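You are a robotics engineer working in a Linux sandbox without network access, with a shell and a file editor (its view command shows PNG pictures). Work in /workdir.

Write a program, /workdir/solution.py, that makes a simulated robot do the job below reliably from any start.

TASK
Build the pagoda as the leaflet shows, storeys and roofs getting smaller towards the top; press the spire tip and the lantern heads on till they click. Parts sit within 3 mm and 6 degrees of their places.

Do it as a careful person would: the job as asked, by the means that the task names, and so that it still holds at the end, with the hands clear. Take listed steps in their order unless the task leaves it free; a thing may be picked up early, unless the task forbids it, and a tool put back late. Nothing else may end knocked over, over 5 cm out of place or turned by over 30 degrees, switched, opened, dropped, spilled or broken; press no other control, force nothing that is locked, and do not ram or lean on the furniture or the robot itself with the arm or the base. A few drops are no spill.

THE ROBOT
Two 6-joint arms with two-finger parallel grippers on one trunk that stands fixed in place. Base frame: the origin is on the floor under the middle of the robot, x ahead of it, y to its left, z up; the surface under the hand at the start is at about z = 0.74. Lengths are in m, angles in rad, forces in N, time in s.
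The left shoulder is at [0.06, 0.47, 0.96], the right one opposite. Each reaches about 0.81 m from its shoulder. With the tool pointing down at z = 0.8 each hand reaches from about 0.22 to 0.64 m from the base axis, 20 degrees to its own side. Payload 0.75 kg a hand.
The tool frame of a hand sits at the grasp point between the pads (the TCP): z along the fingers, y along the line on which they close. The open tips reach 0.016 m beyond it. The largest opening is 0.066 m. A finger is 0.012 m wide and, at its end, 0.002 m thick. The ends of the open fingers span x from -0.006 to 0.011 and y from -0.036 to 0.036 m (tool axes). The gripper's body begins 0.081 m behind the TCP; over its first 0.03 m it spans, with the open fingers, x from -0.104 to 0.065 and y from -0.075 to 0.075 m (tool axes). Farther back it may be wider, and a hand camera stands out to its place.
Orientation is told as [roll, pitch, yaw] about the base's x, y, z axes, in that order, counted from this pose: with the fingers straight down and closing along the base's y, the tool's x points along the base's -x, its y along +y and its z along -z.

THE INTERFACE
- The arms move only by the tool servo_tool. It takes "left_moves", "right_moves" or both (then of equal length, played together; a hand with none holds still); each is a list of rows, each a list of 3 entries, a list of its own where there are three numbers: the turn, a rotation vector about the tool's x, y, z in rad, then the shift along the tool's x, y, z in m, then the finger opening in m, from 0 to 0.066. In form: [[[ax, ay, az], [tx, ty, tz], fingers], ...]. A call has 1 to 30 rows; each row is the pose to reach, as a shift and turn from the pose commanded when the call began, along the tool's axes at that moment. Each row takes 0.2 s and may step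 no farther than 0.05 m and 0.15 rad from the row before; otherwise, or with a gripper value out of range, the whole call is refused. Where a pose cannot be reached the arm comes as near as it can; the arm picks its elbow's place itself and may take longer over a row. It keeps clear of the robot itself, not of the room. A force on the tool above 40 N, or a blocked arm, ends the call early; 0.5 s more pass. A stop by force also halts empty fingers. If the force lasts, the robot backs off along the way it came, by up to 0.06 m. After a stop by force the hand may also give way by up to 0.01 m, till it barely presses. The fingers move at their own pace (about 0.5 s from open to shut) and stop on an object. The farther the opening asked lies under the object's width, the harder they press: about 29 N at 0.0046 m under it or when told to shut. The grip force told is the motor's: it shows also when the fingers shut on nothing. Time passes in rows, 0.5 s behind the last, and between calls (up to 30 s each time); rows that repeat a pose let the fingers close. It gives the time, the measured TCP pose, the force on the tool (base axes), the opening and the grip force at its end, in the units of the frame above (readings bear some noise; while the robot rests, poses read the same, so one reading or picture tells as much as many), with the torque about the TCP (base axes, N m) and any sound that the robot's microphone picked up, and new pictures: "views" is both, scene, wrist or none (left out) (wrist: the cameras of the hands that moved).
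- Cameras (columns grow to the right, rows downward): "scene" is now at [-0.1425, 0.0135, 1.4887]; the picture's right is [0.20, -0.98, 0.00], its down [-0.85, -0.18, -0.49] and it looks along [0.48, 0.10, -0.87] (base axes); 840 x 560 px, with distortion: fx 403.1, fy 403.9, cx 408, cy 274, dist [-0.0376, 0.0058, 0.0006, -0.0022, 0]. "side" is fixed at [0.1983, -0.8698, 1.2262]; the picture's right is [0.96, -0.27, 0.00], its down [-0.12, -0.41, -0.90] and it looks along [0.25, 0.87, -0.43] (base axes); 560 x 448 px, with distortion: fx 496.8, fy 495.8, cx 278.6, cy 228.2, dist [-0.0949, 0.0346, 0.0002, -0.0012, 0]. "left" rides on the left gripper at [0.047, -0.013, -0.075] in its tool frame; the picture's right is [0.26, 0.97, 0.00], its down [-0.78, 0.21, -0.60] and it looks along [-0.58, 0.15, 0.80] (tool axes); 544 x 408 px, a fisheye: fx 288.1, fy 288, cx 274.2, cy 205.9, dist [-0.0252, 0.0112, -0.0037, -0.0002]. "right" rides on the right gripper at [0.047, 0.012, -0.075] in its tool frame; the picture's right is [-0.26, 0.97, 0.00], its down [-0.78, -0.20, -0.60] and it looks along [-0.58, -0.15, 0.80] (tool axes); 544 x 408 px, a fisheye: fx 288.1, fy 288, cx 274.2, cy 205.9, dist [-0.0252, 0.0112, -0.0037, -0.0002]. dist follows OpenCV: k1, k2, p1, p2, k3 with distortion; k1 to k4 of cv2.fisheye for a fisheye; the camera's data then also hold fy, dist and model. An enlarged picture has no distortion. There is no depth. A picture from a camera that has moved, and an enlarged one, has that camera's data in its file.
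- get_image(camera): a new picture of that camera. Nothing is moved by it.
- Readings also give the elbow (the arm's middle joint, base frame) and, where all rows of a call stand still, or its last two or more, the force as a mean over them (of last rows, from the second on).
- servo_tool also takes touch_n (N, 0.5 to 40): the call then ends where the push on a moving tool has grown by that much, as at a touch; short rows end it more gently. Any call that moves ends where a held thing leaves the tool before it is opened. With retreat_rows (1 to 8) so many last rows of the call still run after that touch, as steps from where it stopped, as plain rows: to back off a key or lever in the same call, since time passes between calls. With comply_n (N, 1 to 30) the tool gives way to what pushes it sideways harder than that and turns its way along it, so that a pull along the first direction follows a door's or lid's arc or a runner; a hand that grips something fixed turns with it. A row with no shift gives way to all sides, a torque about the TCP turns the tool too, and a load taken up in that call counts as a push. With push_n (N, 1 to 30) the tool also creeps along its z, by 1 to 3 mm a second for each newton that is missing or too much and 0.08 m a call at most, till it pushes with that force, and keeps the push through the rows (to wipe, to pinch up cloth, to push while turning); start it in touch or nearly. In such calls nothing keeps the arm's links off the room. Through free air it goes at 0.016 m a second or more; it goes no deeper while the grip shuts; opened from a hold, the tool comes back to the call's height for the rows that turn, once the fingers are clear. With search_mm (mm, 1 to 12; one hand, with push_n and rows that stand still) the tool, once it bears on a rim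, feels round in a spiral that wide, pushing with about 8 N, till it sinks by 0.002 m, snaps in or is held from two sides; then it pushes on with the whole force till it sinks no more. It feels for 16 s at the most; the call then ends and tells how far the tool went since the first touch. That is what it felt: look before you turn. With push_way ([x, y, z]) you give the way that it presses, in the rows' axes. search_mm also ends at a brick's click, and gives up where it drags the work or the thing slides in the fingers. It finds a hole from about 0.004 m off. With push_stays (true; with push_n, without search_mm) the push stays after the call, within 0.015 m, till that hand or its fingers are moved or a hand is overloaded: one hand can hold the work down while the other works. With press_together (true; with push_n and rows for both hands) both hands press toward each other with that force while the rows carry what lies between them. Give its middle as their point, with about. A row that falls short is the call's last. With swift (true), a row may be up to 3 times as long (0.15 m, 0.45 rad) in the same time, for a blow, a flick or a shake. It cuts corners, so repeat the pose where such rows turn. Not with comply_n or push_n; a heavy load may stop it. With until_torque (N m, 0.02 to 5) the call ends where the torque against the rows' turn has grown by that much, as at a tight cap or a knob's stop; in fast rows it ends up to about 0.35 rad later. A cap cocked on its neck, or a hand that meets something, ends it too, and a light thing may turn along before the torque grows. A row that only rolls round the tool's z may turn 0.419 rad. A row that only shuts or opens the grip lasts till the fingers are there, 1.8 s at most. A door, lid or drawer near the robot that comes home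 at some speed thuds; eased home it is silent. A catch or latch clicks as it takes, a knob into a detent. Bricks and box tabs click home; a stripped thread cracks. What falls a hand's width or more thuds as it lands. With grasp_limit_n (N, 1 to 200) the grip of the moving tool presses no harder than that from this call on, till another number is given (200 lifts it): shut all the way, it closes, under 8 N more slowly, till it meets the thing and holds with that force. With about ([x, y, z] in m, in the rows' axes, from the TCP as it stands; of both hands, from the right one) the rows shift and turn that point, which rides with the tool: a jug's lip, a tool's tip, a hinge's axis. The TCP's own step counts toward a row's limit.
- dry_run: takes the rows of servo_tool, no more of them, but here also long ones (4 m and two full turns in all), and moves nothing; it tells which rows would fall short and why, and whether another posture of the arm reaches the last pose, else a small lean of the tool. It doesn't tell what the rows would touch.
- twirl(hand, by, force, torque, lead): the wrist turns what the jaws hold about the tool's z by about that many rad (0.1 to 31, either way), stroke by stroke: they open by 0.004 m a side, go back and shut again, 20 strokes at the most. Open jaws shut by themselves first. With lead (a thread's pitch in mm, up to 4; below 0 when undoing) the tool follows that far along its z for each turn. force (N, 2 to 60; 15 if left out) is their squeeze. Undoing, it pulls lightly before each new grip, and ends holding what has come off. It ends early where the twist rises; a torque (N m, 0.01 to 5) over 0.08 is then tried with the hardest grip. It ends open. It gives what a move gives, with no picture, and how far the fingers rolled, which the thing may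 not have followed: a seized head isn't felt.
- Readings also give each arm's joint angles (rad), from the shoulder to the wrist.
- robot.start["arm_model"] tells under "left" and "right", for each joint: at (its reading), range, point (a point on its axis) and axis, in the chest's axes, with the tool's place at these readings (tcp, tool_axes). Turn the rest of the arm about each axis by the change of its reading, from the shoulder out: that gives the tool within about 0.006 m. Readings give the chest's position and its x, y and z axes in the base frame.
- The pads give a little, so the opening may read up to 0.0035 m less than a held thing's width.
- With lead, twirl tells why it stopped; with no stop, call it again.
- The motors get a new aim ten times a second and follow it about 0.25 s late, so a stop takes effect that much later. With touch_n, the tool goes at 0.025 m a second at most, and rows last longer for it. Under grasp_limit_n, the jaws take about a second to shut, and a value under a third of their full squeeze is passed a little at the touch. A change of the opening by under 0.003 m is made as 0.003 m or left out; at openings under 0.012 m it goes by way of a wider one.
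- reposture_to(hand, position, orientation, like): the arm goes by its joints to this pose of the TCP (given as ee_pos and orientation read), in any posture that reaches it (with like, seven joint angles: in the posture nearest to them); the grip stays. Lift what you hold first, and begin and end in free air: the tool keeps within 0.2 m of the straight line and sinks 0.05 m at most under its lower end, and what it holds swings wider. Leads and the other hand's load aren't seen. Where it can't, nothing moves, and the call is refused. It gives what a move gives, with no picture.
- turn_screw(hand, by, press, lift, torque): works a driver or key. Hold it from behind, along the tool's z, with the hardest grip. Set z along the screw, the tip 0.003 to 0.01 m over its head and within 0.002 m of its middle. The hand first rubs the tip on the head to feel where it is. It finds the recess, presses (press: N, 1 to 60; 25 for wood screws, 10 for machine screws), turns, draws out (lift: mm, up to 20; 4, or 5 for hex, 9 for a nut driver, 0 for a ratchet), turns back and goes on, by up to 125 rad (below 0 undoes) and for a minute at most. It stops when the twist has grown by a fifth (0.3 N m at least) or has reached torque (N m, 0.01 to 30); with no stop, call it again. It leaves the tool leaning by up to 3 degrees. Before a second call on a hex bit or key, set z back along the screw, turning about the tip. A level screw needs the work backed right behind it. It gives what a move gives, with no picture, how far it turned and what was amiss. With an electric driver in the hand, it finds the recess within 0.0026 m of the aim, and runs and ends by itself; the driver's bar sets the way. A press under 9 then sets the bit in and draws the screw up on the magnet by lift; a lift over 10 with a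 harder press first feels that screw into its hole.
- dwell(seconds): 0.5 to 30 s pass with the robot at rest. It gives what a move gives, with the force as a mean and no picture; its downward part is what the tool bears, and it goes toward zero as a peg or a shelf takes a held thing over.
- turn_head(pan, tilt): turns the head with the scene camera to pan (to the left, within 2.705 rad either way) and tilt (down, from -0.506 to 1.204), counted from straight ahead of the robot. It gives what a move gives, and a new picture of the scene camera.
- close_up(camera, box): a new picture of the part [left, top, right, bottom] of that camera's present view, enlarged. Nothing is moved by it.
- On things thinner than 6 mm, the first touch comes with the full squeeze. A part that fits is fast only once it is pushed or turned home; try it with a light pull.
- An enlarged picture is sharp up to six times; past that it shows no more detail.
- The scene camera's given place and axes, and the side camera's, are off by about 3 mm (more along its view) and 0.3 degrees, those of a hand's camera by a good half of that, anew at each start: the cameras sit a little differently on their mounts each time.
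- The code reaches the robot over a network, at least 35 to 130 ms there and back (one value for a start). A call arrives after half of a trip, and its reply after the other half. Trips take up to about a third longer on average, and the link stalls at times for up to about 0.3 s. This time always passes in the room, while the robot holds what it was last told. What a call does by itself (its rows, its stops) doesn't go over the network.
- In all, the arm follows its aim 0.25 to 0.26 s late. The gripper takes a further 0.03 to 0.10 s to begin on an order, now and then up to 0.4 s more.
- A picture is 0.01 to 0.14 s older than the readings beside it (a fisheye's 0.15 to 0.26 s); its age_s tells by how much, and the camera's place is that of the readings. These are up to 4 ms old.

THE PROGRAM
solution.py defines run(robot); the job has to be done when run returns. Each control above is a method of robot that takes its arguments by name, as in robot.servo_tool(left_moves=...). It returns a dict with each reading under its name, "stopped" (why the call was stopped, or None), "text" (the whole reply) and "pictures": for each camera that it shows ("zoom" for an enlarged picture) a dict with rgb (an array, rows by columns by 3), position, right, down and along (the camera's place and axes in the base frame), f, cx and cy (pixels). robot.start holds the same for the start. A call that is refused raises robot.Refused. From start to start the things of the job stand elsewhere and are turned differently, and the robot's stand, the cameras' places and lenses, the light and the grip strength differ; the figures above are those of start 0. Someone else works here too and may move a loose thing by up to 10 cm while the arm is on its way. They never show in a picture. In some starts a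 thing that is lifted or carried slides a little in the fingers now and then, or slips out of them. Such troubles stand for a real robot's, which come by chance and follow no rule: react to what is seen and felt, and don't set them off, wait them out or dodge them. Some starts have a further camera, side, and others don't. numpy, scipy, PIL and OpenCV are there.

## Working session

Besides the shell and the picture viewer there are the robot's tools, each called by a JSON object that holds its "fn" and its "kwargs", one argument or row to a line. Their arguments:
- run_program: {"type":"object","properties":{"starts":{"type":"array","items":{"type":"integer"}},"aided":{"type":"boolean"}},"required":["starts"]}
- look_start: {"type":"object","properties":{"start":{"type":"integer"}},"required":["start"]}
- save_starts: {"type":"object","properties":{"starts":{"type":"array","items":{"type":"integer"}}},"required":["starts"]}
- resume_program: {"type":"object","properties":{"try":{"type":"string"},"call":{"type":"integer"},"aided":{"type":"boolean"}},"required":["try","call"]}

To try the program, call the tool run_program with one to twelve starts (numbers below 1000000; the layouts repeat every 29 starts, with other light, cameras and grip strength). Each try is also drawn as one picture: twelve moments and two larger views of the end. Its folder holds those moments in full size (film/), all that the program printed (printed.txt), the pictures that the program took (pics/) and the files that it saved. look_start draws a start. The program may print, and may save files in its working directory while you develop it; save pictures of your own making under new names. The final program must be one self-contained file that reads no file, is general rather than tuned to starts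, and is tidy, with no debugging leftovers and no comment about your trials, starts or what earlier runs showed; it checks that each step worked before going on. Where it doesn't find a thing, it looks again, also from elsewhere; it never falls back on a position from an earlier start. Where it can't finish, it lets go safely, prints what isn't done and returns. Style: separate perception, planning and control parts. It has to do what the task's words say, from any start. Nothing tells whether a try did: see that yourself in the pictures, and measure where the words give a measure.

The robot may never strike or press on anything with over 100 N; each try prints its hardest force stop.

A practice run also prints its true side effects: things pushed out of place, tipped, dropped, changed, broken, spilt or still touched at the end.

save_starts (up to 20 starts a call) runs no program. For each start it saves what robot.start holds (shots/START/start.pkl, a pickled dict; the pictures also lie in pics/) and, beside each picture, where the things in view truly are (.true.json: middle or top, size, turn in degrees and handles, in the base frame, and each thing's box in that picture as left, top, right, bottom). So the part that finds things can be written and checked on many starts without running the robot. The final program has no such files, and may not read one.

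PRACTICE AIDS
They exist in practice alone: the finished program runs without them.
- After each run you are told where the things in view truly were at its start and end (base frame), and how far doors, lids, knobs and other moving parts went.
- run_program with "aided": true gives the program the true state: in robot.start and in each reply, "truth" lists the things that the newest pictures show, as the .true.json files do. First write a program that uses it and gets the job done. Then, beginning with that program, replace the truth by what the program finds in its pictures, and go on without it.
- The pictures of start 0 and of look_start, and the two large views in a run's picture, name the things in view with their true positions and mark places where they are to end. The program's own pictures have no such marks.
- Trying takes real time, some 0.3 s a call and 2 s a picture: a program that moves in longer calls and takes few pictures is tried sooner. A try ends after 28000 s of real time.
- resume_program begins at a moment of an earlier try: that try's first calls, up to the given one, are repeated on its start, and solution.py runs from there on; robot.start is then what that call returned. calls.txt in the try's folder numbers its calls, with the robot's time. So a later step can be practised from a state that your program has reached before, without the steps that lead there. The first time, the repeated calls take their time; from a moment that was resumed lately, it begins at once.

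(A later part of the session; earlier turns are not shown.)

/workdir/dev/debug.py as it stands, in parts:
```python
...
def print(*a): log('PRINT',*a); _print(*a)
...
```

```bash
cd /workdir; cat src/s2_perception.py; cat dev/lg.sh dev/lk.py dev/ed.py
```

```text
# ======================================================================================================
# Perception
# ======================================================================================================

TABLE = 0.74
# Hues as (log red/green, log green/blue) against the base's stone platform, with their tolerances.
HUES = {"stone": (0, -0.01, 0.07, 0.06), "grass": (-0.11, 0.29, 0.07, 0.09), "tray": (0.04, 0.10, 0.06, 0.05),
        "slate": (-0.04, -0.10, 0.08, 0.09), "red": (1.0, 0.55, 0.28, 0.35), "gold": (0.18, 0.8, 0.17, 0.3),
        "paper": (0, -0.05, 0.08, 0.08), "wood": (0.175, 0.172, 0.06, 0.06)}


def given_pose(picture):
    u, _, v = np.linalg.svd(np.stack([picture["right"], picture["down"], picture["along"]], 1))
    pose = shift(*picture["position"])
    pose[:3, :3] = u @ v
    return pose


def mosaic(tiles):
    """Joins enlarged pictures of one camera into one picture."""
    f = np.mean([tile["f"] for tile in tiles])
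    starts = np.array([[-tile["cx"], -tile["cy"]] for tile in tiles]) * [[f / tile["f"]] for tile in tiles]
    ends = starts + [np.array(tile["rgb"].shape[1::-1]) * f / tile["f"] for tile in tiles]
    origin, size = starts.min(0), tuple(int(n) for n in ends.max(0) - starts.min(0))
    total, weight = np.zeros(size[::-1] + (3,), np.float32), np.zeros(size[::-1], np.float32)
    for tile, start in zip(tiles, starts):
        warp = np.c_[np.eye(2) * f / tile["f"], start - origin]
        fade = np.outer(*[np.minimum(np.arange(n), np.arange(n)[::-1]) for n in tile["rgb"].shape[:2]])
        total += cv2.warpAffine((tile["rgb"] * fade[..., None]).astype(np.float32), warp, size)
        weight += cv2.warpAffine(fade.astype(np.float32), warp, size)
    return dict(tiles[0], rgb=total / (weight[..., None] + 1e-3), f=f, fy=f, cx=-origin[0], cy=-origin[1])


def lookup(image, pixels):
    pixels = pixels.astype(np.float32)
    return cv2.remap(image, pixels[..., 0], pixels[..., 1], cv2.INTER_LINEAR, borderMode=cv2.BORDER_REPLICATE)


class View:
    """A picture with its lens. All poses that meet a view are given in its camera's axes."""

    def __init__(self, camera, picture):
        self.camera, self.rgb = camera, picture["rgb"].astype(np.float32)
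        self.focal = np.array([picture["f"], picture.get("fy", picture["f"])])
        self.middle = np.array([picture["cx"], picture["cy"]])
        self.dist, self.fisheye = picture.get("dist"), picture.get("model") == "fisheye"
        self.size = np.array(self.rgb.shape[1::-1])
        self.image = cv2.GaussianBlur(np.sqrt(self.rgb + 10), (0, 0), 0.7)
        self.glare = (cv2.GaussianBlur(self.rgb.min(2), (0, 0), 2) > 240).astype(np.uint8)
        self._grain = {}

    def pixels(self, points):
        flat, depth, k = points[..., :2], np.maximum(points[..., 2:], 1e-4), self.dist
        if self.fisheye:
            off = norm(flat, axis=-1, keepdims=True) + 1e-12
            angle = np.arctan2(off, depth)
            flat = flat / off * angle * np.polyval([k[3], k[2], k[1], k[0], 1], angle ** 2)
        else:
            flat = flat / depth
            if k is not None:
                r2, skew = (flat ** 2).sum(-1, keepdims=True), np.array([k[3], k[2]])
                flat = flat * (np.polyval([k[4], k[1], k[0], 1], r2) + 2 * (flat @ skew)[..., None]) + r2 * skew
        return self.middle + self.focal * flat

    def shows(self, points, border=5):
        pixels = self.pixels(points)
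        return ((pixels > border) & (pixels < self.size - border)).all(-1) & (
            points[..., 2] > 0.55 * norm(points, axis=-1))

    def grain(self, blur):
        """Edge direction as a doubled angle, scaled by how distinct the edge is, and blurred."""
        level = int(np.clip(round(np.log2(blur + 1e-9)), 0, 4))
        if not self._grain:
            gx, gy = cv2.Sobel(self.image, -1, 1, 0) / 8, cv2.Sobel(self.image, -1, 0, 1) / 8
            xx, yy, xy = ((a * b) @ np.ones(3, np.float32) for a, b in ((gx, gx), (gy, gy), (gx, gy)))
            self._grain[0] = np.dstack([xx - yy, 2 * xy]) / (xx + yy + 0.15 ** 2)[..., None]
        if level not in self._grain:
            self._grain[level] = cv2.GaussianBlur(self._grain[0], (0, 0), 0.7 * 2 ** level)
        return self._grain[level]

    def hues(self):
        return -np.diff(np.log(cv2.GaussianBlur(self.rgb, (0, 0), 1.0) + 4), axis=2)


class Outline:
    """The visible edge samples of a shape at a pose: their pixels, normals, and motion per step of the pose."""

    def __init__(self, view, shape, pose, screens):
        eye = invert(pose)[:3, 3]
        points, tangents = shape.outline(eye)
        keep = ~shape.hides(eye, points)
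        self.total = keep.sum()
        seen = apply(pose, points)
        keep &= view.shows(seen) & (lookup(view.glare, view.pixels(seen)[None])[0] == 0)
        for other, other_pose, grow in screens:
            there = invert(other_pose) @ pose
            keep[keep] = ~other.hides(spot(there, eye), apply(there, points[keep]), grow)
        keep &= norm(np.cross(seen, tangents @ pose[:3, :3].T), axis=1) > 0.15 * norm(seen, axis=1)
        self.points, seen = points[keep], seen[keep]
        self.pixels = view.pixels(seen)
        slide = np.stack([view.pixels(seen + pose[:3, k] * 1e-5) - self.pixels for k in range(3)], -1) / 1e-5
        self.motion = np.concatenate([slide, np.cross(self.points[:, None], slide)], -1)
        along = np.einsum("nij,nj->ni", slide, tangents[keep])
        self.normals = along[:, ::-1] * [-1, 1] / norm(along, axis=1, keepdims=True)
        self.scale = view.focal[0] / norm(seen, axis=1)

    def __len__(self):
        return len(self.points)

    def support(self, view, pixels, blur):
        """How well edges of the picture run through these places of the samples, from -1 to 1."""
        x, y = self.normals.T
        return (lookup(view.grain(blur), pixels) * np.c_[x * x - y * y, 2 * x * y].astype(np.float32)).sum(-1)

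    def nearby_edges(self, view, reach):
        """Offsets along the normals and strengths of the four strongest edges near each sample."""
        steps = np.arange(-reach - 1.5, reach + 1.6, 0.5)
        across = self.pixels[:, None] + steps[:, None] * self.normals[:, None]
        sideways = self.normals[:, None, ::-1] * [-1, 1]
        profile = sum(lookup(view.image, across + k * sideways) for k in (-2, -1, 0, 1, 2)) / 5
        slope = norm(profile[:, 4:] - profile[:, :-4], axis=2) / 2
        before, here, after = slope[:, :-2], slope[:, 1:-1], slope[:, 2:]
        strength = np.where((here > before) & (here >= after), here, 0)
        offset = steps[3:-3] + 0.25 * (before - after) / np.minimum(before - 2 * here + after, -1e-6)
        best = np.argsort(-strength, 1)[:, :4]
        return np.take_along_axis(offset, best, 1), np.take_along_axis(strength, best, 1)


@dataclass
class Match:
    pose: np.ndarray
    information: np.ndarray
    support: float
    visible: float
    count: int
    surprise: float


def guesses(view, shape, pose, cov, screens, keep, count=1500):
    """The most promising poses near a pose, each with its support and its accuracy in pixels."""
    outline = Outline(view, shape, pose, screens)
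    if len(outline) < 10:
        return []
    draws = np.random.default_rng(0).standard_normal((count, 6)) * np.linspace(0, 1, count)[:, None] ** 0.15
    steps = 1.3 * draws @ np.linalg.cholesky(cov + 1e-14 * np.eye(6)).T
    moved = (steps @ outline.motion.reshape(-1, 6).T).reshape(count, -1, 2)
    across = (moved * outline.normals).sum(-1)
    blur = max(1.0, 0.13 * across.std())
    scores = outline.support(view, outline.pixels + moved, blur).mean(1) - 0.002 * (draws ** 2).sum(1)
    found = []
    while len(found) < keep and scores.max() > -1:
        best = scores.argmax()
        found.append((scores[best], pose @ twist(steps[best]), blur))
        scores[((across - across[best]) ** 2).mean(1) < (2 * blur) ** 2] = -1
    return found


def refine(view, shape, pose, prior, cov, screens, blur):
    """Pulls the shape's edges onto those of the picture, from coarse to fine."""
    stiffness = np.linalg.inv(cov + 1e-14 * np.eye(6))
    for width in (2 * blur + 1, 1.2 * blur + 0.5, 0.6 * blur + 0.5, 0.2 * blur + 0.7, 0.7):
        outline = Outline(view, shape, pose, screens)
        if len(outline) < 10:
            return None
        width = np.maximum(width, 0.1 * MM * outline.scale)
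        offset, strength = outline.nearby_edges(view, np.ceil(2.5 * width.max()))
        slope = np.einsum("ni,nij->nj", outline.normals, outline.motion)
        error, step = untwist(invert(prior) @ pose), np.zeros(6)
        for _ in range(4):
            miss = offset - (slope @ step)[:, None]
            belief = strength ** 2 / (strength ** 2 + 0.06) * np.exp(-(miss / width[:, None]) ** 2 / 2)
            weight = belief / (belief.sum(1, keepdims=True) + 0.15) / (2 * width[:, None]) ** 2
            information = slope.T @ (slope * weight.sum(1, keepdims=True))
            step += np.linalg.solve(information + stiffness,
                                    slope.T @ (weight * miss).sum(1) - stiffness @ (error + step))
        pose = pose @ twist(step)
    support = outline.support(view, (outline.pixels + outline.motion @ step)[None], 1).mean()
    return Match(pose, information, support, len(outline) / outline.total, len(outline),
                 (error + step) @ stiffness @ (error + step))


def best_match(view, shape, prior, cov, screens, tries=4):
    matches = [refine(view, shape, pose, prior, cov, screens, blur)
               for _, pose, blur in guesses(view, shape, prior, cov, screens, tries)]
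    return max(filter(None, matches), key=lambda match: match.support - 0.004 * match.surprise, default=None)


class Belief:
    """A Kalman filter over a tree of poses: arms, cameras and things, each given relative to its parent.

    The six states of an arm are the errors of its joint readings; all other nodes have a small step as state.
    """

    def __init__(self):
        self.parent, self.local, self.slot = {}, {}, {}
        self.readings, self.offsets = {}, {}
        self.cov = np.zeros((0, 0))

    def put(self, name, parent, local, cov):
        """Sets a node anew, independent of all others."""
        if name not in self.slot:
            self.slot[name] = slice(len(self.cov), len(self.cov) + 6)
            self.cov = np.pad(self.cov, (0, 6))
        self.parent[name], self.local[name], slot = parent, local, self.slot[name]
        self.cov[slot], self.cov[:, slot] = 0, 0
        self.cov[slot, slot] = cov

    def saved(self):
        return dict(self.local), {side: offsets.copy() for side, offsets in self.offsets.items()}, self.cov.copy()

    def restore(self, saved):
        self.local, self.offsets, self.cov = saved

    def read_joints(self, side, q):
        self.readings[side] = q
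        self.local[f"{side} arm"] = forward(side, q + self.offsets.setdefault(side, np.zeros(6)))

    def pose(self, name):
        return np.eye(4) if name is None else self.pose(self.parent[name]) @ self.local[name]

    def _jacobian(self, name):
        if name is None:
            return np.zeros((6, len(self.cov)))
        jacobian = adjoint(invert(self.local[name])) @ self._jacobian(self.parent[name])
        jacobian[:, self.slot[name]] = np.eye(6)
        if name.endswith(" arm"):
            side = name.split()[0]
            jacobian[:, self.slot[name]] = np.kron(np.eye(2), self.local[name][:3, :3].T) @ arm_jacobian(
                side, self.readings[side] + self.offsets[side])
        return jacobian

    def relative(self, origin, name):
        """The pose of one node in the axes of another, and how it depends on the states."""
        pose = invert(self.pose(origin)) @ self.pose(name)
        return pose, self._jacobian(name) - adjoint(invert(pose)) @ self._jacobian(origin)

    def uncertainty(self, origin, name):
        jacobian = self.relative(origin, name)[1]
        return jacobian @ self.cov @ jacobian.T

    def loosen(self, name, cov):
        self.cov[self.slot[name], self.slot[name]] += cov

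    def fade(self, name, share, cov):
        """Lets a node return towards the identity, and its covariance towards cov."""
        self.local[name] = twist(share * untwist(self.local[name]))
        self.cov[self.slot[name]] *= share
        self.cov[:, self.slot[name]] *= share
        self.loosen(name, (1 - share ** 2) * cov)

    def attach(self, name, parent):
        """Hands a node over to another parent without moving it."""
        self.local[name], jacobian = self.relative(parent, name)
        self.parent[name] = parent
        self.cov[self.slot[name]] = jacobian @ self.cov
        self.cov[:, self.slot[name]] = self.cov @ jacobian.T

    def absorb(self, jacobian, prior_cov, step, information):
        """Takes in a look at one relative pose, which moved it by step and added that information."""
        gain = self.cov @ jacobian.T @ np.linalg.inv(prior_cov)
        learnt = prior_cov - np.linalg.inv(np.linalg.inv(prior_cov) + information)
        self.cov -= gain @ learnt @ gain.T
        self.cov = (self.cov + self.cov.T) / 2
        change = gain @ step
        for name, slot in self.slot.items():
            if name.endswith(" arm"):
                side = name.split()[0]
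                self.offsets[side] += change[slot]
                self.read_joints(side, self.readings[side])
            else:
                self.local[name] = self.local[name] @ twist(change[slot])

    def constrain(self, origin, name, pose, cov):
        """Takes in that a node is at this pose relative to another, within cov."""
        now, jacobian = self.relative(origin, name)
        prior_cov = jacobian @ self.cov @ jacobian.T + 1e-12 * np.eye(6)
        step = prior_cov @ np.linalg.solve(prior_cov + cov, untwist(invert(now) @ pose))
        self.absorb(jacobian, prior_cov, step, np.linalg.inv(cov))


def peaks(places, scores, spacing, count):
    """The best places, no two of them nearer than a spacing."""
    found = []
    while len(scores) and len(found) < count:
        found.append(places[scores.argmax()])
        apart = norm(places - found[-1], axis=1) > spacing
        places, scores = places[apart], scores[apart]
    return found


def likeness(hues, colours, leeway):
    """For each pixel, how much it looks like one of these materials."""
    return np.max([np.exp(-(((hues - HUES[name][:2]) / HUES[name][2:] / leeway) ** 2).sum(-1) / 2)
                   for name in colours], 0)


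#!/bin/bash
# lg.sh run [width] [regex]
grep -v "look[0-9]* " /workdir/runs/$1/log.txt | grep -E "${3:-.}" | cut -c1-${2:-300}
# lk.py run cols look[:name[:half[:dots]]] ...
exec(open('/workdir/dev/common.py').read())
ims=[]
for a in sys.argv[3:]:
    p=a.split(':'); w,v,d=load_look(sys.argv[1],int(p[0]))
    if len(p)>1 and p[1]:
        half=int(p[2]) if len(p)>2 else 68; im=crop(w,v,p[1].replace('_',' '),half=half,scale=max(1,round(272/half)),names=sorted(w.things),dots=len(p)<4)
    else: im=overlay(w,v,label=False,names=['base'] if len(p)>3 else None) if len(p)<4 else v.rgb.astype(np.uint8)
    cv2.putText(im,p[0],(5,20),0,.7,(255,255,0),2); ims.append(im)
save(ims,int(sys.argv[2]))
def sub(f,a,b):
    f='/workdir/'+f; s=open(f).read(); assert s.count(a)==1,(f,a,s.count(a)); open(f,'w').write(s.replace(a,b))
def between(f,a,b,new):
    f='/workdir/'+f; s=open(f).read(); assert s.count(a)==1,(f,a,s.count(a)); i=s.index(a); j=s.index(b,i+1) if b else len(s); open(f,'w').write(s[:i]+new+s[j:])
S0,S1,S2,S3,S4,S5,S6='src/s0_geometry.py src/s1_models.py src/s2_perception.py src/s3_world.py src/s4_planning.py src/s5_control.py src/s6_job.py'.split(); DBG='dev/debug.py'
```

```bash
cd /workdir; dev/lg.sh 030_start4 230 | awk '/ring 3/{f=1} f' | grep -v approach | head -70
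```

```text
[ 952  2466] PICK ring 3 right [507. -98. 766.] lean15 o34 q[ 0.76  0.94  1.08 -0.25  0.97 -2.11]
[ 965  2491]   grasp w-2.4 [-1.2 -1.4 0.3 0.4 -0.1 -0.2]
[ 966  2503] PUT_DOWN ring 3 right [300.  31. 760.] lean15 o34 q[1.04 0.88 1.22 0.28 0.93 1.93]
[ 975  2541]   lower [-0.2 -0.4 -10.8]2 [-2.6 -2.9 -9.6]2 [-1.7 -0.9 -7.0]6 [-1.4 0.0 -6.8]6 tilt [-0.2 -0.0 0.8]
[ 982  2561] PICK ring 3 left [301.  38. 762.] lean0 o34 q[-1.06  0.76  1.43 -0.    0.95 -1.05]
[ 996  2592]   grasp w-1.2 [1.7 0.5 1.4 -0.0 0.5 0.0]
[ 997  2595] MOUNT ring 3 left [ 432.  154. 1020.] lean0 o34 q[-0.7   0.47  1.04 -0.01  1.63 -1.75]
[1017  2655]   lower [-0.2 -0.1 -24.0]2 [0.1 -0.2 -20.8]3 [-0.2 -0.4 -17.2]4 [-0.3 0.1 -13.8]4 [0.2 -0.3 -10.8]3 [0.3 0.3 -7.4]3 [-0.0 0.2 -4.9]3 [-0.3 0.3 -4.7]3 [-0.1 0.1 -4.5]4 [-0.7 0.8 -3.7]9 tilt [0.4 0.5 0.2]
[1022  2670]   seat ring 3 [0.5 -1.3 0.7] tilt 3.5 truth err ('[-5.6 1.9 2.4 0.0]', 0)
[1022  2670] PRINT Trouble: the ring 3 doesn't sit right.
[1022  2670] RECOVER
[1032  2689] SURVEY missing [] 1s
[1032  2689] PICK ring 3 left [ 433.  157. 1017.] lean18 o34 q[-0.58  0.37  1.25 -0.3   1.43 -1.85]
[1043  2715]   grasp w-1.2 [-0.4 -0.9 -1.0 0.1 -0.1 -0.1]
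[1044  2724] MOUNT ring 3 left [ 432.  157. 1019.] lean13 o34 q[-0.62  0.36  1.24 -0.19  1.43 -2.18]
[1062  2774]   lower [1.4 1.7 -22.2]3 [0.0 0.5 -17.5]2 [-0.6 0.0 -13.1]3 [0.4 0.9 -9.1]2 [-0.1 -0.1 -7.0]2 [-0.1 -0.1 -4.7]2 [-1.6 1.4 -3.4]9 [-0.8 0.6 -3.0]12 tilt [0.6 0.1 -0.1]
[1067  2795]   seat ring 3 [0.3 0.3 1.6] tilt 1.2 truth err ('[-6.1 2.7 2.7 0.0]', 0)
[1069  2808] PICK tip right [ 461. -271.  762.] lean15 o24 q[ 0.36  0.59  1.8   0.38  0.66 -1.39]
[1072  2818] PRINT Trouble: the tip isn't where it was.
[1072  2818] RECOVER
[1082  2857] SURVEY missing ['tip'] 20s
[1082  2857] SEARCH tip
[1085  2898] PICK tip right [ 461. -269.  762.] lean0 o29 q[ 0.46  0.64  1.67 -0.    0.83 -1.17]
[1097  2927] PRINT Trouble: the fingers didn't close on the tip.
[1097  2927] RECOVER
[1107  2971] SURVEY missing ['tip'] 22s
[1107  2971] SEARCH tip
[1110  3009] PICK tip right [ 460. -270.  762.] lean0 o42 q[ 0.46  0.64  1.68  0.    0.82 -1.12]
[1122  3039] PRINT Trouble: the fingers didn't close on the tip.
[1122  3039] RECOVER
[1132  3075] SURVEY missing ['tip'] 21s
[1132  3075] SEARCH tip
[1135  3112] PICK tip right [ 463. -269.  762.] lean0 o29 q[ 0.46  0.65  1.66 -0.    0.83 -1.12]
[1147  3139] PRINT Trouble: the fingers didn't close on the tip.
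[1147  3139] RECOVER
[1157  3181] SURVEY missing ['tip'] 22s
[1157  3181] SEARCH tip
[1160  3222] PICK tip right [ 459. -271.  762.] lean0 o29 q[ 0.46  0.63  1.69 -0.    0.82 -1.09]
[1164  3242] PRINT Trouble: the tip isn't where it was.
[1164  3242] RECOVER
[1174  3276] SURVEY missing ['tip'] 20s
[1174  3276] SEARCH tip
[1177  3312] PICK tip right [ 458. -271.  762.] lean0 o42 q[ 0.46  0.63  1.69 -0.    0.82 -1.12]
[1181  3333] PRINT Trouble: the tip isn't where it was.
[1181  3333] RECOVER
[1191  3370] SURVEY missing ['tip'] 20s
[1191  3370] SEARCH tip
[1194  3405] PICK tip right [ 459. -271.  762.] lean0 o29 q[ 0.46  0.64  1.69  0.    0.82 -1.04]
[1198  3422] PRINT Trouble: the tip isn't where it was.
[1198  3422] RECOVER
[1208  3457] SURVEY missing ['tip'] 20s
[1208  3457] SEARCH tip
[1211  3494] PICK tip right [ 459. -271.  762.] lean0 o29 q[ 0.46  0.63  1.69 -0.    0.82 -1.08]
[1223  3524] PRINT Trouble: the fingers didn't close on the tip.
[1223  3524] RECOVER
[1233  3558] SURVEY missing ['tip'] 21s
[1233  3558] RECOVER
[1241  3600] SURVEY missing ['tip'] 21s
[1241  3600] PRINT Not done: tip.
[1241  3600] PRINT calls 1241 looks 219 real 3600s cpu 531s
```

```bash
cd /workdir; cat dev/common.py; dev/lg.sh 030_start10 330 | awk '/PICK tip/{f=1} f' | head -50
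```

```text
import pickle,sys,time,glob,os
for f in sorted(glob.glob('/workdir/src/s[0-9]_*.py')): exec(compile(open(f).read(),f,'exec'))
np.set_printoptions(precision=3,suppress=True,linewidth=180)
def readpose(r,h):
    M=shift(*r[h+'_ee_pos']); M[:3,:3]=Rotation.from_euler('xyz',r[h+'_orientation']).as_matrix(); return M@TOOL_DOWN
def parked_world(s):
    st=pickle.load(open(f'/workdir/shots/{s%29}/start.pkl','rb'))
    w=World({h:(readpose(st,h),given_pose(st['pictures'][h])) for h in SIDES}); w.scores={}
    for h,sg in (('left',1),('right',-1)):
        w.read_arm(h,inverse(h,shift(.1,.78*sg,1.1)@spin(2,1.45*sg)@TOOL_DOWN),.066)
    return w
def overlay(w,view,names=None,scale=1,label=True,gamma=1):
    im=cv2.resize((255*(view.rgb.clip(0,255)/255)**gamma).astype(np.uint8),None,fx=scale,fy=scale,interpolation=cv2.INTER_CUBIC)
    for n in (names or sorted(w.things)):
        sh=kind_of(n).shape; M=w.belief.relative(view.camera,n)[0]
        o=Outline(view,sh,M,w.screens(view,spot(M,sh.centre),sh.radius,[n]))
        for p in (o.pixels+.5)*scale-.5: cv2.circle(im,tuple(int(x*16) for x in p),14,(0,255,255),-1,cv2.LINE_AA,4)
        if label and len(o): cv2.putText(im,n,tuple(int(x*scale) for x in o.pixels.min(0)),0,.5,(255,255,255),1,cv2.LINE_AA)
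    return im
def load_survey(s):
    d=pickle.load(open(f'../runs/010_start{s}/survey.pkl','rb')); w=parked_world(s)
    w.belief.__dict__,w.things=pickle.load(open(f'w{s}.pkl','rb'))
    return d,w,View('scene',mosaic(d['tiles']))
def crop(w,v,name=None,point=None,half=50,scale=4,names=None,dots=True):
    p=v.pixels(spot(w.belief.relative(v.camera,name)[0],kind_of(name).shape.centre) if point is None else spot(invert(w.pose(v.camera)),np.array(point)))
    x,y=(p-half).astype(int); A=np.array([[scale,0,-scale*x+(scale-1)/2],[0,scale,-scale*y+(scale-1)/2]],float)
    im=cv2.warpAffine(v.rgb.clip(0,255).astype(np.uint8),A,(2*half*scale,)*2,flags=cv2.INTER_CUBIC)
    for n in (names or ([name] if name else sorted(w.things))) if dots else ():
        sh=kind_of(n).shape; M=w.belief.relative(v.camera,n)[0]
        o=Outline(v,sh,M,w.screens(v,spot(M,sh.centre),sh.radius,[n]))
        for q in o.pixels@A[:,:2]+A[:,2]: cv2.circle(im,tuple(int(x*16) for x in q),20,(0,255,255),-1,cv2.LINE_AA,4)
    return im
def save(ims,cols,name='x'):
    h=max(i.shape[0] for i in ims); wd=max(i.shape[1] for i in ims)
    ims=[np.pad(i,((0,h-i.shape[0]),(0,wd-i.shape[1]),(0,0))) for i in ims]; ims+=[ims[0]*0]*(-len(ims)%cols)
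    cv2.imwrite(f'/workdir/pics/{name}.png',np.vstack([np.hstack(ims[i:i+cols]) for i in range(0,len(ims),cols)])[:,:,::-1])
TN={'pagoda base':'base','stone stairs':'stairs','spire':'spire','spire ring':'ring'}
for i,o in enumerate('first second third fourth fifth'.split()): TN[o+' storey']=f'storey {i+1}'; TN[o+' roof']=f'roof {i+1}'
def errors(w,truth):
    out={}
    for t in truth:
        n=TN.get(t['name'])
        if n is None: continue
        c=[m for m in w.things if m==n or (n=='ring' and m.startswith('ring'))]
        if not c: continue
        e=[(spot(w.pose(m),kind_of(m).shape.centre)-t['centre'])*1e3 for m in c]; k=int(np.argmin(norm(e,axis=1))); M=w.pose(c[k]); f=kind_of(c[k]).folds
        out[c[k]]=np.r_[e[k],0 if f==ROUND else (np.degrees(np.arctan2(M[1,0],M[0,0]))-t['yaw']+180/f)%(360/f)-180/f]
    return out
def load_look(run,k,when='post'):
    d=pickle.load(open(glob.glob(f'/workdir/runs/{run}*')[0]+f'/look{k}.pkl','rb'))
    w=parked_world(0); w.belief.__dict__,w.things,w.table,op,w.last_seen_from=d[when]
    for h in SIDES: w.opening[h]=op[h]; w.hands[h]=hand_shape(op[h])
    v=View.__new__(View); v.__dict__=d['view']; v.rgb=cv2.imdecode(v.rgb,1).astype(np.float32); v.image=cv2.GaussianBlur(np.sqrt(v.rgb+10),(0,0),.7)
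    v.glare=(cv2.GaussianBlur(v.rgb.min(2),(0,0),2)>240).astype(np.uint8)
    return w,v,d
[ 968  2327] PICK tip right [ 303. -239.  760.] lean30 o29 q[ 0.96  0.37  2.46 -1.78  0.36  2.48]
[ 977  2348]   approach up [0.4 -2.9 -3.7] [-0.9 2.5 -3.5] [-0.1 -0.5 -0.2] n 4 tilt [-0.2 0.1 -0.0]
[ 980  2354]   grasp w-1.3 [0.1 0.9 -1.3 -0.3 0.2 0.4]
[ 981  2369] MOUNT tip right [ 395.  157. 1026.] lean60 o29 q[1.   0.73 0.9  0.57 0.55 2.49]
[ 994  2469]   approach up [-1.7 1.6 2.9] [0.6 0.1 0.6] [0.1 -0.2 0.3] n 6 tilt [-0.0 -0.5 0.4]
[1004  2523]   lower [-0.3 0.2 -16.3]2 [-0.3 0.3 -14.2]2 [0.8 0.1 -12.0]2 [0.1 0.4 -11.1]3 [-0.8 -0.3 -10.9]4 [-1.0 -0.6 -10.8]5 [-1.3 -1.2 -10.6]5 [-2.2 0.5 -10.8]2 [-2.0 -0.2 -10.6]6 [-0.9 -0.3 -10.4]8 tilt [-1.0 -0.1 0.4]
[1010  2558]   press w16.8 [0.4 0.4 5.1]14 [0.7 -0.2 4.9]10 [-1.3 -0.2 4.5]14 [-1.7 -0.3 4.5]13 [-0.5 -0.1 4.7]9 [0.2 0.2 4.8]4
[1013  2589] REPLY None ['heard: thud']
[1015  2595]   seat tip [2.8 -14.6 11.5] tilt 9.6 truth err None
[1015  2595] PRINT Trouble: the tip doesn't sit right.
[1015  2595] RECOVER
[1026  2618] SURVEY missing [] 3s
[1026  2621] PICK tip right [528. -68. 768.] lean15 o29 q[ 0.74  1.03  0.9  -0.13  0.99  0.49]
[1036  2647]   approach up [1.7 0.6 -1.0] [-0.1 0.2 0.1] n 4 tilt [-0.2 0.1 0.2]
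[1039  2651]   grasp w-1.3 [-1.2 2.6 -0.8 -0.6 -0.1 0.0]
[1040  2658] PUT_DOWN tip right [283.  -2. 769.] lean15 o29 q[ 1.22  0.77  1.41 -0.32  0.89  1.41]
[1048  2683]   lower [0.4 -0.5 -13.0]1 [-1.1 -2.1 -10.8]3 [-0.9 -2.0 -8.8]2 [-0.9 -2.0 -8.3]4 [-1.0 -1.9 -8.1]7 tilt [-0.5 0.1 0.2]
[1055  2704] PICK tip left [287.   0. 767.] lean0 o29 q[-1.12  0.83  1.26  0.    1.05 -1.12]
[1064  2725]   approach up [0.2 -0.1 -1.7] [-0.7 -0.7 1.0] n 3 tilt [0.2 -0.1 -0.2]
[1067  2730]   grasp w-1.3 [0.4 0.3 0.3 -0.1 0.1 -0.1]
[1068  2734] MOUNT tip left [ 408.  170. 1029.] lean1 o29 q[-0.72  0.36  1.18  0.01  1.61 -0.73]
[1077  2783]   approach up [0.2 -0.4 -3.6] [-0.4 0.2 -0.1] n 3 tilt [-0.0 0.1 0.3]
[1081  2802]   lower [-0.2 0.1 -15.4]3 [0.2 0.6 -15.0]4 [1.3 -0.6 -14.7]3 [-1.2 -0.8 -14.3]8 tilt [0.4 0.6 -0.2]
[1091  2859]   lower [-1.7 0.8 -14.6]9 [-1.4 -0.0 -12.7]8 [0.8 -1.2 -10.7]6 [0.9 -0.5 -9.3]8 [0.6 0.3 -7.4]9 [0.3 0.6 -7.0]12 tilt [-0.2 -0.4 -0.2]
[1093  2870]   press w16.5 [-0.6 1.4 -6.6]9 [-1.1 1.9 -6.6]4
[1095  2885] REPLY None ['heard: thud']
[1098  2895]   seat tip [-7.5 -2.7 -8.0] tilt 7.0 truth err None
[1098  2895] PRINT Trouble: the tip doesn't sit right.
[1098  2895] RECOVER
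[1108  2926] SURVEY missing [] 14s
[1108  2926] PRINT Trouble: no grip brings the tip to its seat.
[1108  2926] RECOVER
[1116  2973] SURVEY missing ['tip'] 21s
[1116  2973] SEARCH tip
[1123  3077] PICK tip left [572. 115. 760.] lean15 o24 q[-0.56  1.1   0.78 -0.17  1.06 -0.88]
[1127  3095] PRINT Trouble: the tip isn't where it was.
[1127  3095] RECOVER
[1138  3137] SURVEY missing ['tip'] 21s
[1138  3137] SEARCH tip
[1145  3251] PICK tip left [565. 113. 760.] lean15 o24 q[-0.57  1.06  0.85 -0.16  1.01  2.18]
[1148  3262] PRINT Trouble: the tip isn't where it was.
[1148  3262] RECOVER
[1158  3300] SURVEY missing ['tip'] 20s
[1158  3300] SEARCH tip
[1165  3421] PICK tip left [572. 115. 760.] lean15 o29 q[-0.56  1.1   0.78 -0.17  1.06 -0.88]
[1169  3438] PRINT Trouble: the tip isn't where it was.
[1169  3438] RECOVER
[1180  3482] SURVEY missing ['tip'] 21s
[1180  3482] SEARCH tip
[1190  3596] PRINT Trouble: no grip brings the tip to its seat.
```

```bash
cd /workdir; awk '/PICK tip/{f=1} f' runs/030_start4/log.txt | grep -E "look|PICK|PRINT" | cut -c1-200 | head -24; echo; awk '/PICK tip/{f=1} f' runs/030_start10/log.txt | grep -E "look|PICK|PRINT|MOUNT" | cut -c1-220 | head -50
```

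```text
[1069  2808] PICK tip right [ 461. -271.  762.] lean15 o24 q[ 0.36  0.59  1.8   0.38  0.66 -1.39]
[1072  2818]   look185 right f288 1.9s x4: parts tray 0.82/180/0.2/s0, tip NO, head 2 NO, base 0.53/59/1.2/s0, post 2 0.47/44/3.3/s1, roof tray 0.83/104/1.5/s4, roof 1 0.61/18/0.0/s0, leaflet 0.90/26/
[1072  2818] PRINT Trouble: the tip isn't where it was.
[1082  2838]   look186 scene f1560 0.5s x1: parts tray 0.91/508/0.5/s1, roof tray 0.95/264/0.3/s1, base 0.84/196/0.4/s0, roof 5 0.83/130/0.4/s6, head 2 0.75/129/1.2/s3, head 1 0.74/125/2.2/s0, ring 3 
[1085  2881]   look187 right f288 0.2s x1: parts tray 0.87/159/0.7/s1, leaflet 0.96/13/1.1/s1  
[1085  2898] PICK tip right [ 461. -269.  762.] lean0 o29 q[ 0.46  0.64  1.67 -0.    0.83 -1.17]
[1087  2914]   look188 right f288 0.4s x1: parts tray 0.81/188/0.6/s1, tip 0.57/65/1.4/s1, base 0.74/115/0.5/s1, stairs 0.56/87/0.1/s0, post 2 0.53/37/2.4/s1, head 2 NO, storey 1 0.69/11/0.0/s0  
[1089  2917]   look189 right f288 0.3s x1: parts tray 0.84/173/0.2/s1, tip 0.45/73/1.0/s1, base 0.71/89/0.2/s0, stairs 0.44/34/0.2/s0  
[1097  2927] PRINT Trouble: the fingers didn't close on the tip.
[1107  2943]   look190 scene f1560 0.6s x1: parts tray 0.91/508/0.4/s1, roof tray 0.95/264/0.3/s1, base 0.85/195/0.3/s1, roof 5 0.83/130/0.2/s2, head 2 0.75/129/1.0/s2, head 1 0.74/125/2.1/s1, ring 3 
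[1107  2944]   look191 scene f1560 0.5s x1: parts tray 0.91/508/0.4/s1, roof tray 0.95/264/0.3/s1, base 0.85/195/0.3/s1, roof 5 0.84/130/0.2/s1, head 2 0.75/129/0.9/s2, head 1 0.74/125/2.1/s1, ring 3 
[1110  2996]   look192 right f288 0.2s x1: parts tray 0.89/158/0.6/s0, leaflet 0.97/12/0.9/s0  
[1110  3009] PICK tip right [ 460. -270.  762.] lean0 o42 q[ 0.46  0.64  1.68  0.    0.82 -1.12]
[1112  3023]   look193 right f288 0.4s x1: parts tray 0.83/197/0.4/s0, tip 0.61/66/2.6/s15, base 0.75/133/0.4/s1, stairs 0.48/91/0.1/s0, head 1 NO, head 2 0.50/36/0.3/s0, post 2 0.71/37/2.3/s1, storey
[1114  3027]   look194 right f288 1.0s x4: parts tray 0.79/179/0.4/s3, tip 0.52/74/1.3/s2, base 0.70/99/0.2/s0, head 1 NO, stairs NO, post 1 0.43/15/0.2/s0  
[1122  3039] PRINT Trouble: the fingers didn't close on the tip.
[1132  3056]   look195 scene f1560 0.5s x1: parts tray 0.90/508/0.4/s1, roof tray 0.95/264/0.3/s1, base 0.85/195/0.3/s1, roof 5 0.84/130/0.2/s1, head 2 0.75/130/1.2/s2, head 1 0.74/125/2.2/s0, ring 3 
[1132  3056]   look196 scene f1560 0.5s x1: parts tray 0.90/508/0.4/s1, roof tray 0.95/264/0.3/s1, base 0.85/195/0.3/s1, head 2 0.75/130/1.2/s1, roof 5 0.84/130/0.2/s1, head 1 0.75/125/2.2/s0, ring 3 
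[1135  3099]   look197 right f288 0.2s x1: parts tray 0.87/159/0.5/s0, leaflet 0.97/13/1.0/s1  
[1135  3112] PICK tip right [ 463. -269.  762.] lean0 o29 q[ 0.46  0.65  1.66 -0.    0.83 -1.12]
[1137  3127]   look198 right f288 0.4s x1: parts tray 0.81/180/0.3/s1, tip 0.56/66/1.3/s2, base 0.75/93/0.4/s0, stairs 0.55/89/0.1/s0, post 2 0.62/39/2.9/s1, head 2 0.57/21/0.1/s0, storey 1 0.51/14/0.
[1139  3129]   look199 right f288 0.3s x1: parts tray 0.81/166/0.3/s2, tip 0.48/73/1.3/s2, base 0.70/77/0.3/s1, stairs 0.41/45/0.1/s0  
[1147  3139] PRINT Trouble: the fingers didn't close on the tip.
[1157  3156]   look200 scene f1560 0.5s x1: parts tray 0.90/508/0.4/s1, roof tray 0.95/264/0.3/s0, base 0.85/195/0.3/s1, head 2 0.75/130/1.0/s1, roof 5 0.84/130/0.2/s1, head 1 0.74/125/2.1/s0, ring 3 

[ 968  2327] PICK tip right [ 303. -239.  760.] lean30 o29 q[ 0.96  0.37  2.46 -1.78  0.36  2.48]
[ 971  2339]   look164 right f288 0.4s x2: parts tray 0.72/179/0.6/s1, tip 0.63/79/0.9/s0  
[ 973  2343]   look165 right f288 0.4s x2: parts tray 0.73/139/0.3/s1, tip 0.65/79/0.4/s2  
[ 981  2369] MOUNT tip right [ 395.  157. 1026.] lean60 o29 q[1.   0.73 0.9  0.57 0.55 2.49]
[ 984  2400]   look166 right f288 1.2s x2: ring 3 0.73/84/0.5/s1, ring 2 0.80/62/1.1/s1, ring 1 0.74/59/0.7/s1, roof 5 0.68/61/0.2/s0, tip 0.72/50/3.2/s2, spire 0.60/25/6.0/s2, roof 4 0.40/16/0.1/s0, roof tray 0.76/182/2
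[ 985  2409]   look167 right f1510 1.0s x4: ring 3 0.68/82/1.7/s14, ring 1 0.66/59/0.5/s2, ring 2 0.57/64/0.6/s1, roof 5 0.86/41/0.3/s3, spire NO, tip 0.93/23/1.4/s2  
[ 987  2429]   look168 right f288 1.6s x4: ring 3 0.69/89/1.0/s1, ring 1 0.74/81/0.5/s1, ring 2 0.74/79/0.4/s0, roof 5 0.69/67/0.1/s0, tip 0.59/49/1.0/s1, head 2 0.78/80/0.5/s1, roof 4 NO, roof tray 0.79/187/0.4/s1, roof
[ 988  2439]   look169 right f1501 0.7s x4: ring 3 0.68/59/1.8/s9, tip 0.56/50/2.5/s5, ring 2 0.71/33/1.0/s4, ring 1 0.81/27/0.9/s3, roof 5 0.76/17/0.1/s1  
[1014  2592]   look170 right f288 1.6s x4: roof 5 0.75/97/0.6/s8, ring 3 0.69/91/1.2/s5, ring 1 0.77/83/0.5/s0, ring 2 0.61/81/0.5/s4, tip 0.53/74/15.7/s20, head 2 0.69/119/0.4/s2, roof 4 0.45/20/0.1/s0, head 1 0.51/90/0
[1015  2595]   look171 right f1478 0.9s x4: ring 1 0.48/80/1.3/s3, ring 2 0.47/82/1.0/s1, tip NO, ring 3 0.73/70/0.2/s1, roof 5 0.80/64/0.6/s9, spire 0.68/32/9.6/s14 MISSING {'tip'}
[1015  2595] PRINT Trouble: the tip doesn't sit right.
[1026  2616]   look172 scene f1561 0.6s x1: parts tray 0.90/506/0.5/s2, roof tray 0.93/264/0.2/s1, base 0.79/207/0.1/s3, roof 5 0.79/128/1.9/s33, head 1 0.78/125/1.7/s1, head 2 0.74/121/2.2/s3, ring 3 0.65/104/3.6/s12, s
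[1026  2617]   look173 scene f1561 0.4s x1: parts tray 0.90/506/0.5/s2, roof tray 0.94/264/0.2/s1, base 0.79/207/0.4/s3, roof 5 0.81/128/0.9/s5, head 1 0.79/125/1.8/s0, head 2 0.74/121/2.5/s1, ring 3 0.66/110/2.4/s3, sta
[1026  2621] PICK tip right [528. -68. 768.] lean15 o29 q[ 0.74  1.03  0.9  -0.13  0.99  0.49]
[1030  2640]   look174 right f288 0.2s x1: tip 0.64/64/2.0/s1, parts tray 0.94/62/0.7/s1  
[1032  2643]   look175 right f288 0.2s x1: tip 0.59/77/0.3/s1, parts tray 0.89/52/0.1/s0  
[1042  2672]   look176 right f288 0.5s x1: parts tray 0.81/279/0.3/s1, base 0.70/77/0.2/s0, head 2 0.75/72/1.1/s6, tip 0.53/56/2.1/s6, stairs 0.64/41/0.1/s0, post 2 0.74/18/0.4/s1, leaflet 0.97/15/0.3/s0  
[1052  2692]   look177 right f288 0.3s x1: parts tray 0.81/300/0.2/s2, head 2 0.71/102/0.7/s1, tip 0.61/72/1.6/s1, base 0.76/56/0.2/s1, post 2 0.79/18/0.3/s0, stairs 0.62/21/0.0/s0, leaflet 0.97/16/0.2/s0  
[1055  2704] PICK tip left [287.   0. 767.] lean0 o29 q[-1.12  0.83  1.26  0.    1.05 -1.12]
[1059  2719]   look178 left f288 0.4s x1: parts tray 0.83/261/0.7/s1, head 2 0.65/94/0.5/s1, tip 0.72/65/0.5/s1, base 0.76/67/0.3/s1, post 2 0.63/18/0.3/s1, leaflet 0.89/15/0.8/s1  
[1061  2722]   look179 left f288 0.3s x1: parts tray 0.85/237/0.3/s1, tip 0.72/74/0.5/s2, base 0.74/52/0.2/s1, head 2 0.60/47/0.3/s1, post 2 0.66/17/0.2/s1, leaflet 0.98/12/0.4/s1  
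[1068  2734] MOUNT tip left [ 408.  170. 1029.] lean1 o29 q[-0.72  0.36  1.18  0.01  1.61 -0.73]
[1070  2744]   look180 left f288 0.6s x1: ring 3 0.83/109/1.8/s2, roof 5 0.77/111/0.6/s2, ring 2 0.80/79/0.3/s0, ring 1 0.79/76/0.4/s1, tip 0.60/53/0.9/s4, spire 0.56/43/1.3/s0, roof 4 0.59/32/0.7/s4, parts tray 0.64/188
[1071  2746]   look181 left f1020 0.3s x1: ring 3 0.79/110/0.5/s4, roof 5 0.82/86/0.3/s1, ring 2 0.66/79/0.3/s2, ring 1 0.68/77/1.3/s2, spire 0.58/42/0.7/s4, roof tray 0.89/31/0.4/s4  
[1073  2760]   look182 left f288 1.6s x4: roof 5 0.62/114/0.5/s2, ring 3 0.76/102/0.3/s1, ring 2 0.77/77/0.5/s0, ring 1 0.78/76/1.1/s2, tip 0.55/54/0.2/s1, roof 4 NO, head 1 0.66/116/1.1/s2, roof 3 0.41/39/0.1/s0, parts 
[1074  2769]   look183 left f1458 0.3s x3: ring 3 0.75/66/0.7/s11, tip 0.41/55/0.7/s1, ring 2 0.65/24/0.2/s0  
[1083  2810]   look184 left f288 1.6s x4: roof 5 0.68/113/0.2/s1, ring 3 0.69/99/0.4/s6, ring 2 0.68/76/0.2/s2, ring 1 0.79/74/1.0/s1, tip 0.57/53/0.0/s0, roof 4 0.57/39/0.4/s1, head 1 0.75/117/1.1/s1, roof 3 0.56/36/0.0
[1084  2819]   look185 left f1458 0.4s x3: ring 3 0.49/63/0.3/s5, tip 0.44/56/0.9/s1, ring 2 0.72/26/0.7/s3  
[1097  2891]   look186 left f288 1.9s x4: roof 5 0.64/129/0.7/s14, ring 3 0.71/92/0.3/s2, ring 2 0.67/77/0.4/s1, ring 1 0.68/76/0.3/s0, tip 0.58/52/9.2/s10, roof 4 0.44/42/0.2/s1, head 1 0.79/116/1.2/s5, roof 3 0.46/39/0
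[1098  2895]   look187 left f1305 1.0s x4: ring 3 NO, roof 5 0.70/80/0.9/s11, ring 1 0.68/75/0.8/s3, ring 2 0.60/75/0.3/s0, tip NO, spire NO MISSING {'ring 3'}
[1098  2895] PRINT Trouble: the tip doesn't sit right.
[1108  2912]   look188 scene f1561 0.5s x1: parts tray 0.90/506/0.4/s1, roof tray 0.93/264/0.2/s1, base 0.78/197/0.3/s2, roof 5 0.77/129/1.6/s21, head 1 0.78/125/1.9/s0, head 2 0.74/121/1.7/s1, stairs 0.84/92/1.8/s1, rin
[1108  2913]   look189 scene f1561 0.5s x1: parts tray 0.90/506/0.4/s1, roof tray 0.93/264/0.2/s1, base 0.79/196/0.3/s1, roof 5 0.80/129/1.6/s18, head 1 0.78/125/1.9/s0, head 2 0.74/121/1.8/s1, ring 3 0.45/110/0.1/s0, st
[1108  2926] PRINT Trouble: no grip brings the tip to its seat.
[1116  2946]   look190 scene f1561 0.6s x1: parts tray 0.90/506/0.4/s1, roof tray 0.93/264/0.1/s1, base 0.78/196/0.3/s1, roof 5 0.82/129/1.6/s15, head 1 0.78/125/1.9/s0, head 2 0.73/121/2.3/s1, ring 3 0.45/110/0.5/s0, st
[1120  3003]   look191 right f288 0.5s x1: base 0.82/67/0.8/s0, roof 2 0.83/40/0.7/s4, roof 1 0.74/36/0.2/s0, head 1 0.46/99/0.7/s0, parts tray 0.96/55/0.3/s0, roof 3 0.67/28/0.2/s1, roof 4 0.57/27/0.1/s0, roof 5 0.57/12
[1123  3077] PICK tip left [572. 115. 760.] lean15 o24 q[-0.56  1.1   0.78 -0.17  1.06 -0.88]
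[1127  3094]   look192 left f288 0.1s x1: tip NO MISSING {'tip'}
[1127  3095] PRINT Trouble: the tip isn't where it was.
[1138  3118]   look193 scene f1561 0.5s x1: parts tray 0.90/506/0.4/s1, roof tray 0.93/264/0.1/s1, base 0.78/196/0.3/s1, roof 5 0.82/129/1.4/s12, head 1 0.78/125/2.1/s0, head 2 0.72/121/2.0/s1, ring 3 0.49/110/0.2/s0, st
[1142  3171]   look194 right f288 1.9s x4: base 0.82/67/0.6/s0, roof 2 0.82/40/0.7/s4, roof 1 0.73/38/0.2/s0, parts tray 0.96/55/0.3/s0, head 1 0.40/93/0.7/s1, roof 3 0.62/27/0.3/s1, roof 4 NO, leaflet 0.97/50/1.2/s2, ro
[1145  3251] PICK tip left [565. 113. 760.] lean15 o24 q[-0.57  1.06  0.85 -0.16  1.01  2.18]
[1148  3262]   look195 left f288 1.0s x3: tip NO, parts tray 0.64/274/0.8/s0, leaflet 0.98/13/0.9/s1 MISSING {'tip'}
[1148  3262] PRINT Trouble: the tip isn't where it was.
[1158  3281]   look196 scene f1561 0.5s x1: parts tray 0.90/506/0.3/s1, roof tray 0.93/264/0.1/s1, base 0.79/196/0.2/s1, roof 5 0.83/129/1.4/s9, head 1 0.78/125/2.4/s0, head 2 0.74/121/1.9/s0, ring 3 0.49/110/0.7/s0, sta
[1162  3330]   look197 right f288 1.6s x4: base 0.83/67/0.7/s0, roof 2 0.79/41/0.6/s3, roof 1 0.69/36/0.1/s0, parts tray 0.95/55/0.2/s0, head 1 0.46/98/0.5/s0, roof 3 0.63/28/0.1/s0, roof 4 NO, leaflet 0.98/49/0.8/s2, ro
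[1165  3421] PICK tip left [572. 115. 760.] lean15 o29 q[-0.56  1.1   0.78 -0.17  1.06 -0.88]
[1169  3438]   look198 left f288 0.1s x1: tip NO MISSING {'tip'}
[1169  3438] PRINT Trouble: the tip isn't where it was.
[1180  3463]   look199 scene f1561 0.5s x1: parts tray 0.90/506/0.3/s1, roof tray 0.93/264/0.1/s1, base 0.79/196/0.3/s0, roof 5 0.84/129/1.3/s8, head 1 0.78/125/2.0/s0, head 2 0.74/121/2.2/s0, ring 3 0.47/110/0.8/s0, sta
```

```bash
cd /workdir; python dev/lk.py 030_start4 4 185:tip:34:n 188:tip:34:n 188:tip:34 189:tip:45:n 189:tip:45 193:tip:34 194:tip:45:n 194:tip:45; cp pics/x.png pics/x1.png; python dev/lk.py 030_start10 4 166:tip:68 167:spire:136 168:tip:68 169:tip:272 181:spire:136 183:tip:272 185:tip:272 187:spire:272; python - <<'E'
import cv2
for f in ('x1','x'):
    im=cv2.imread(f'/workdir/pics/{f}.png'); print(im.shape); cv2.imwrite(f'/workdir/pics/{f}.png',cv2.resize(im,None,fx=.7,fy=.7,interpolation=cv2.INTER_AREA))
E
```

```text
(1088, 2176, 3)
(1088, 2176, 3)
```

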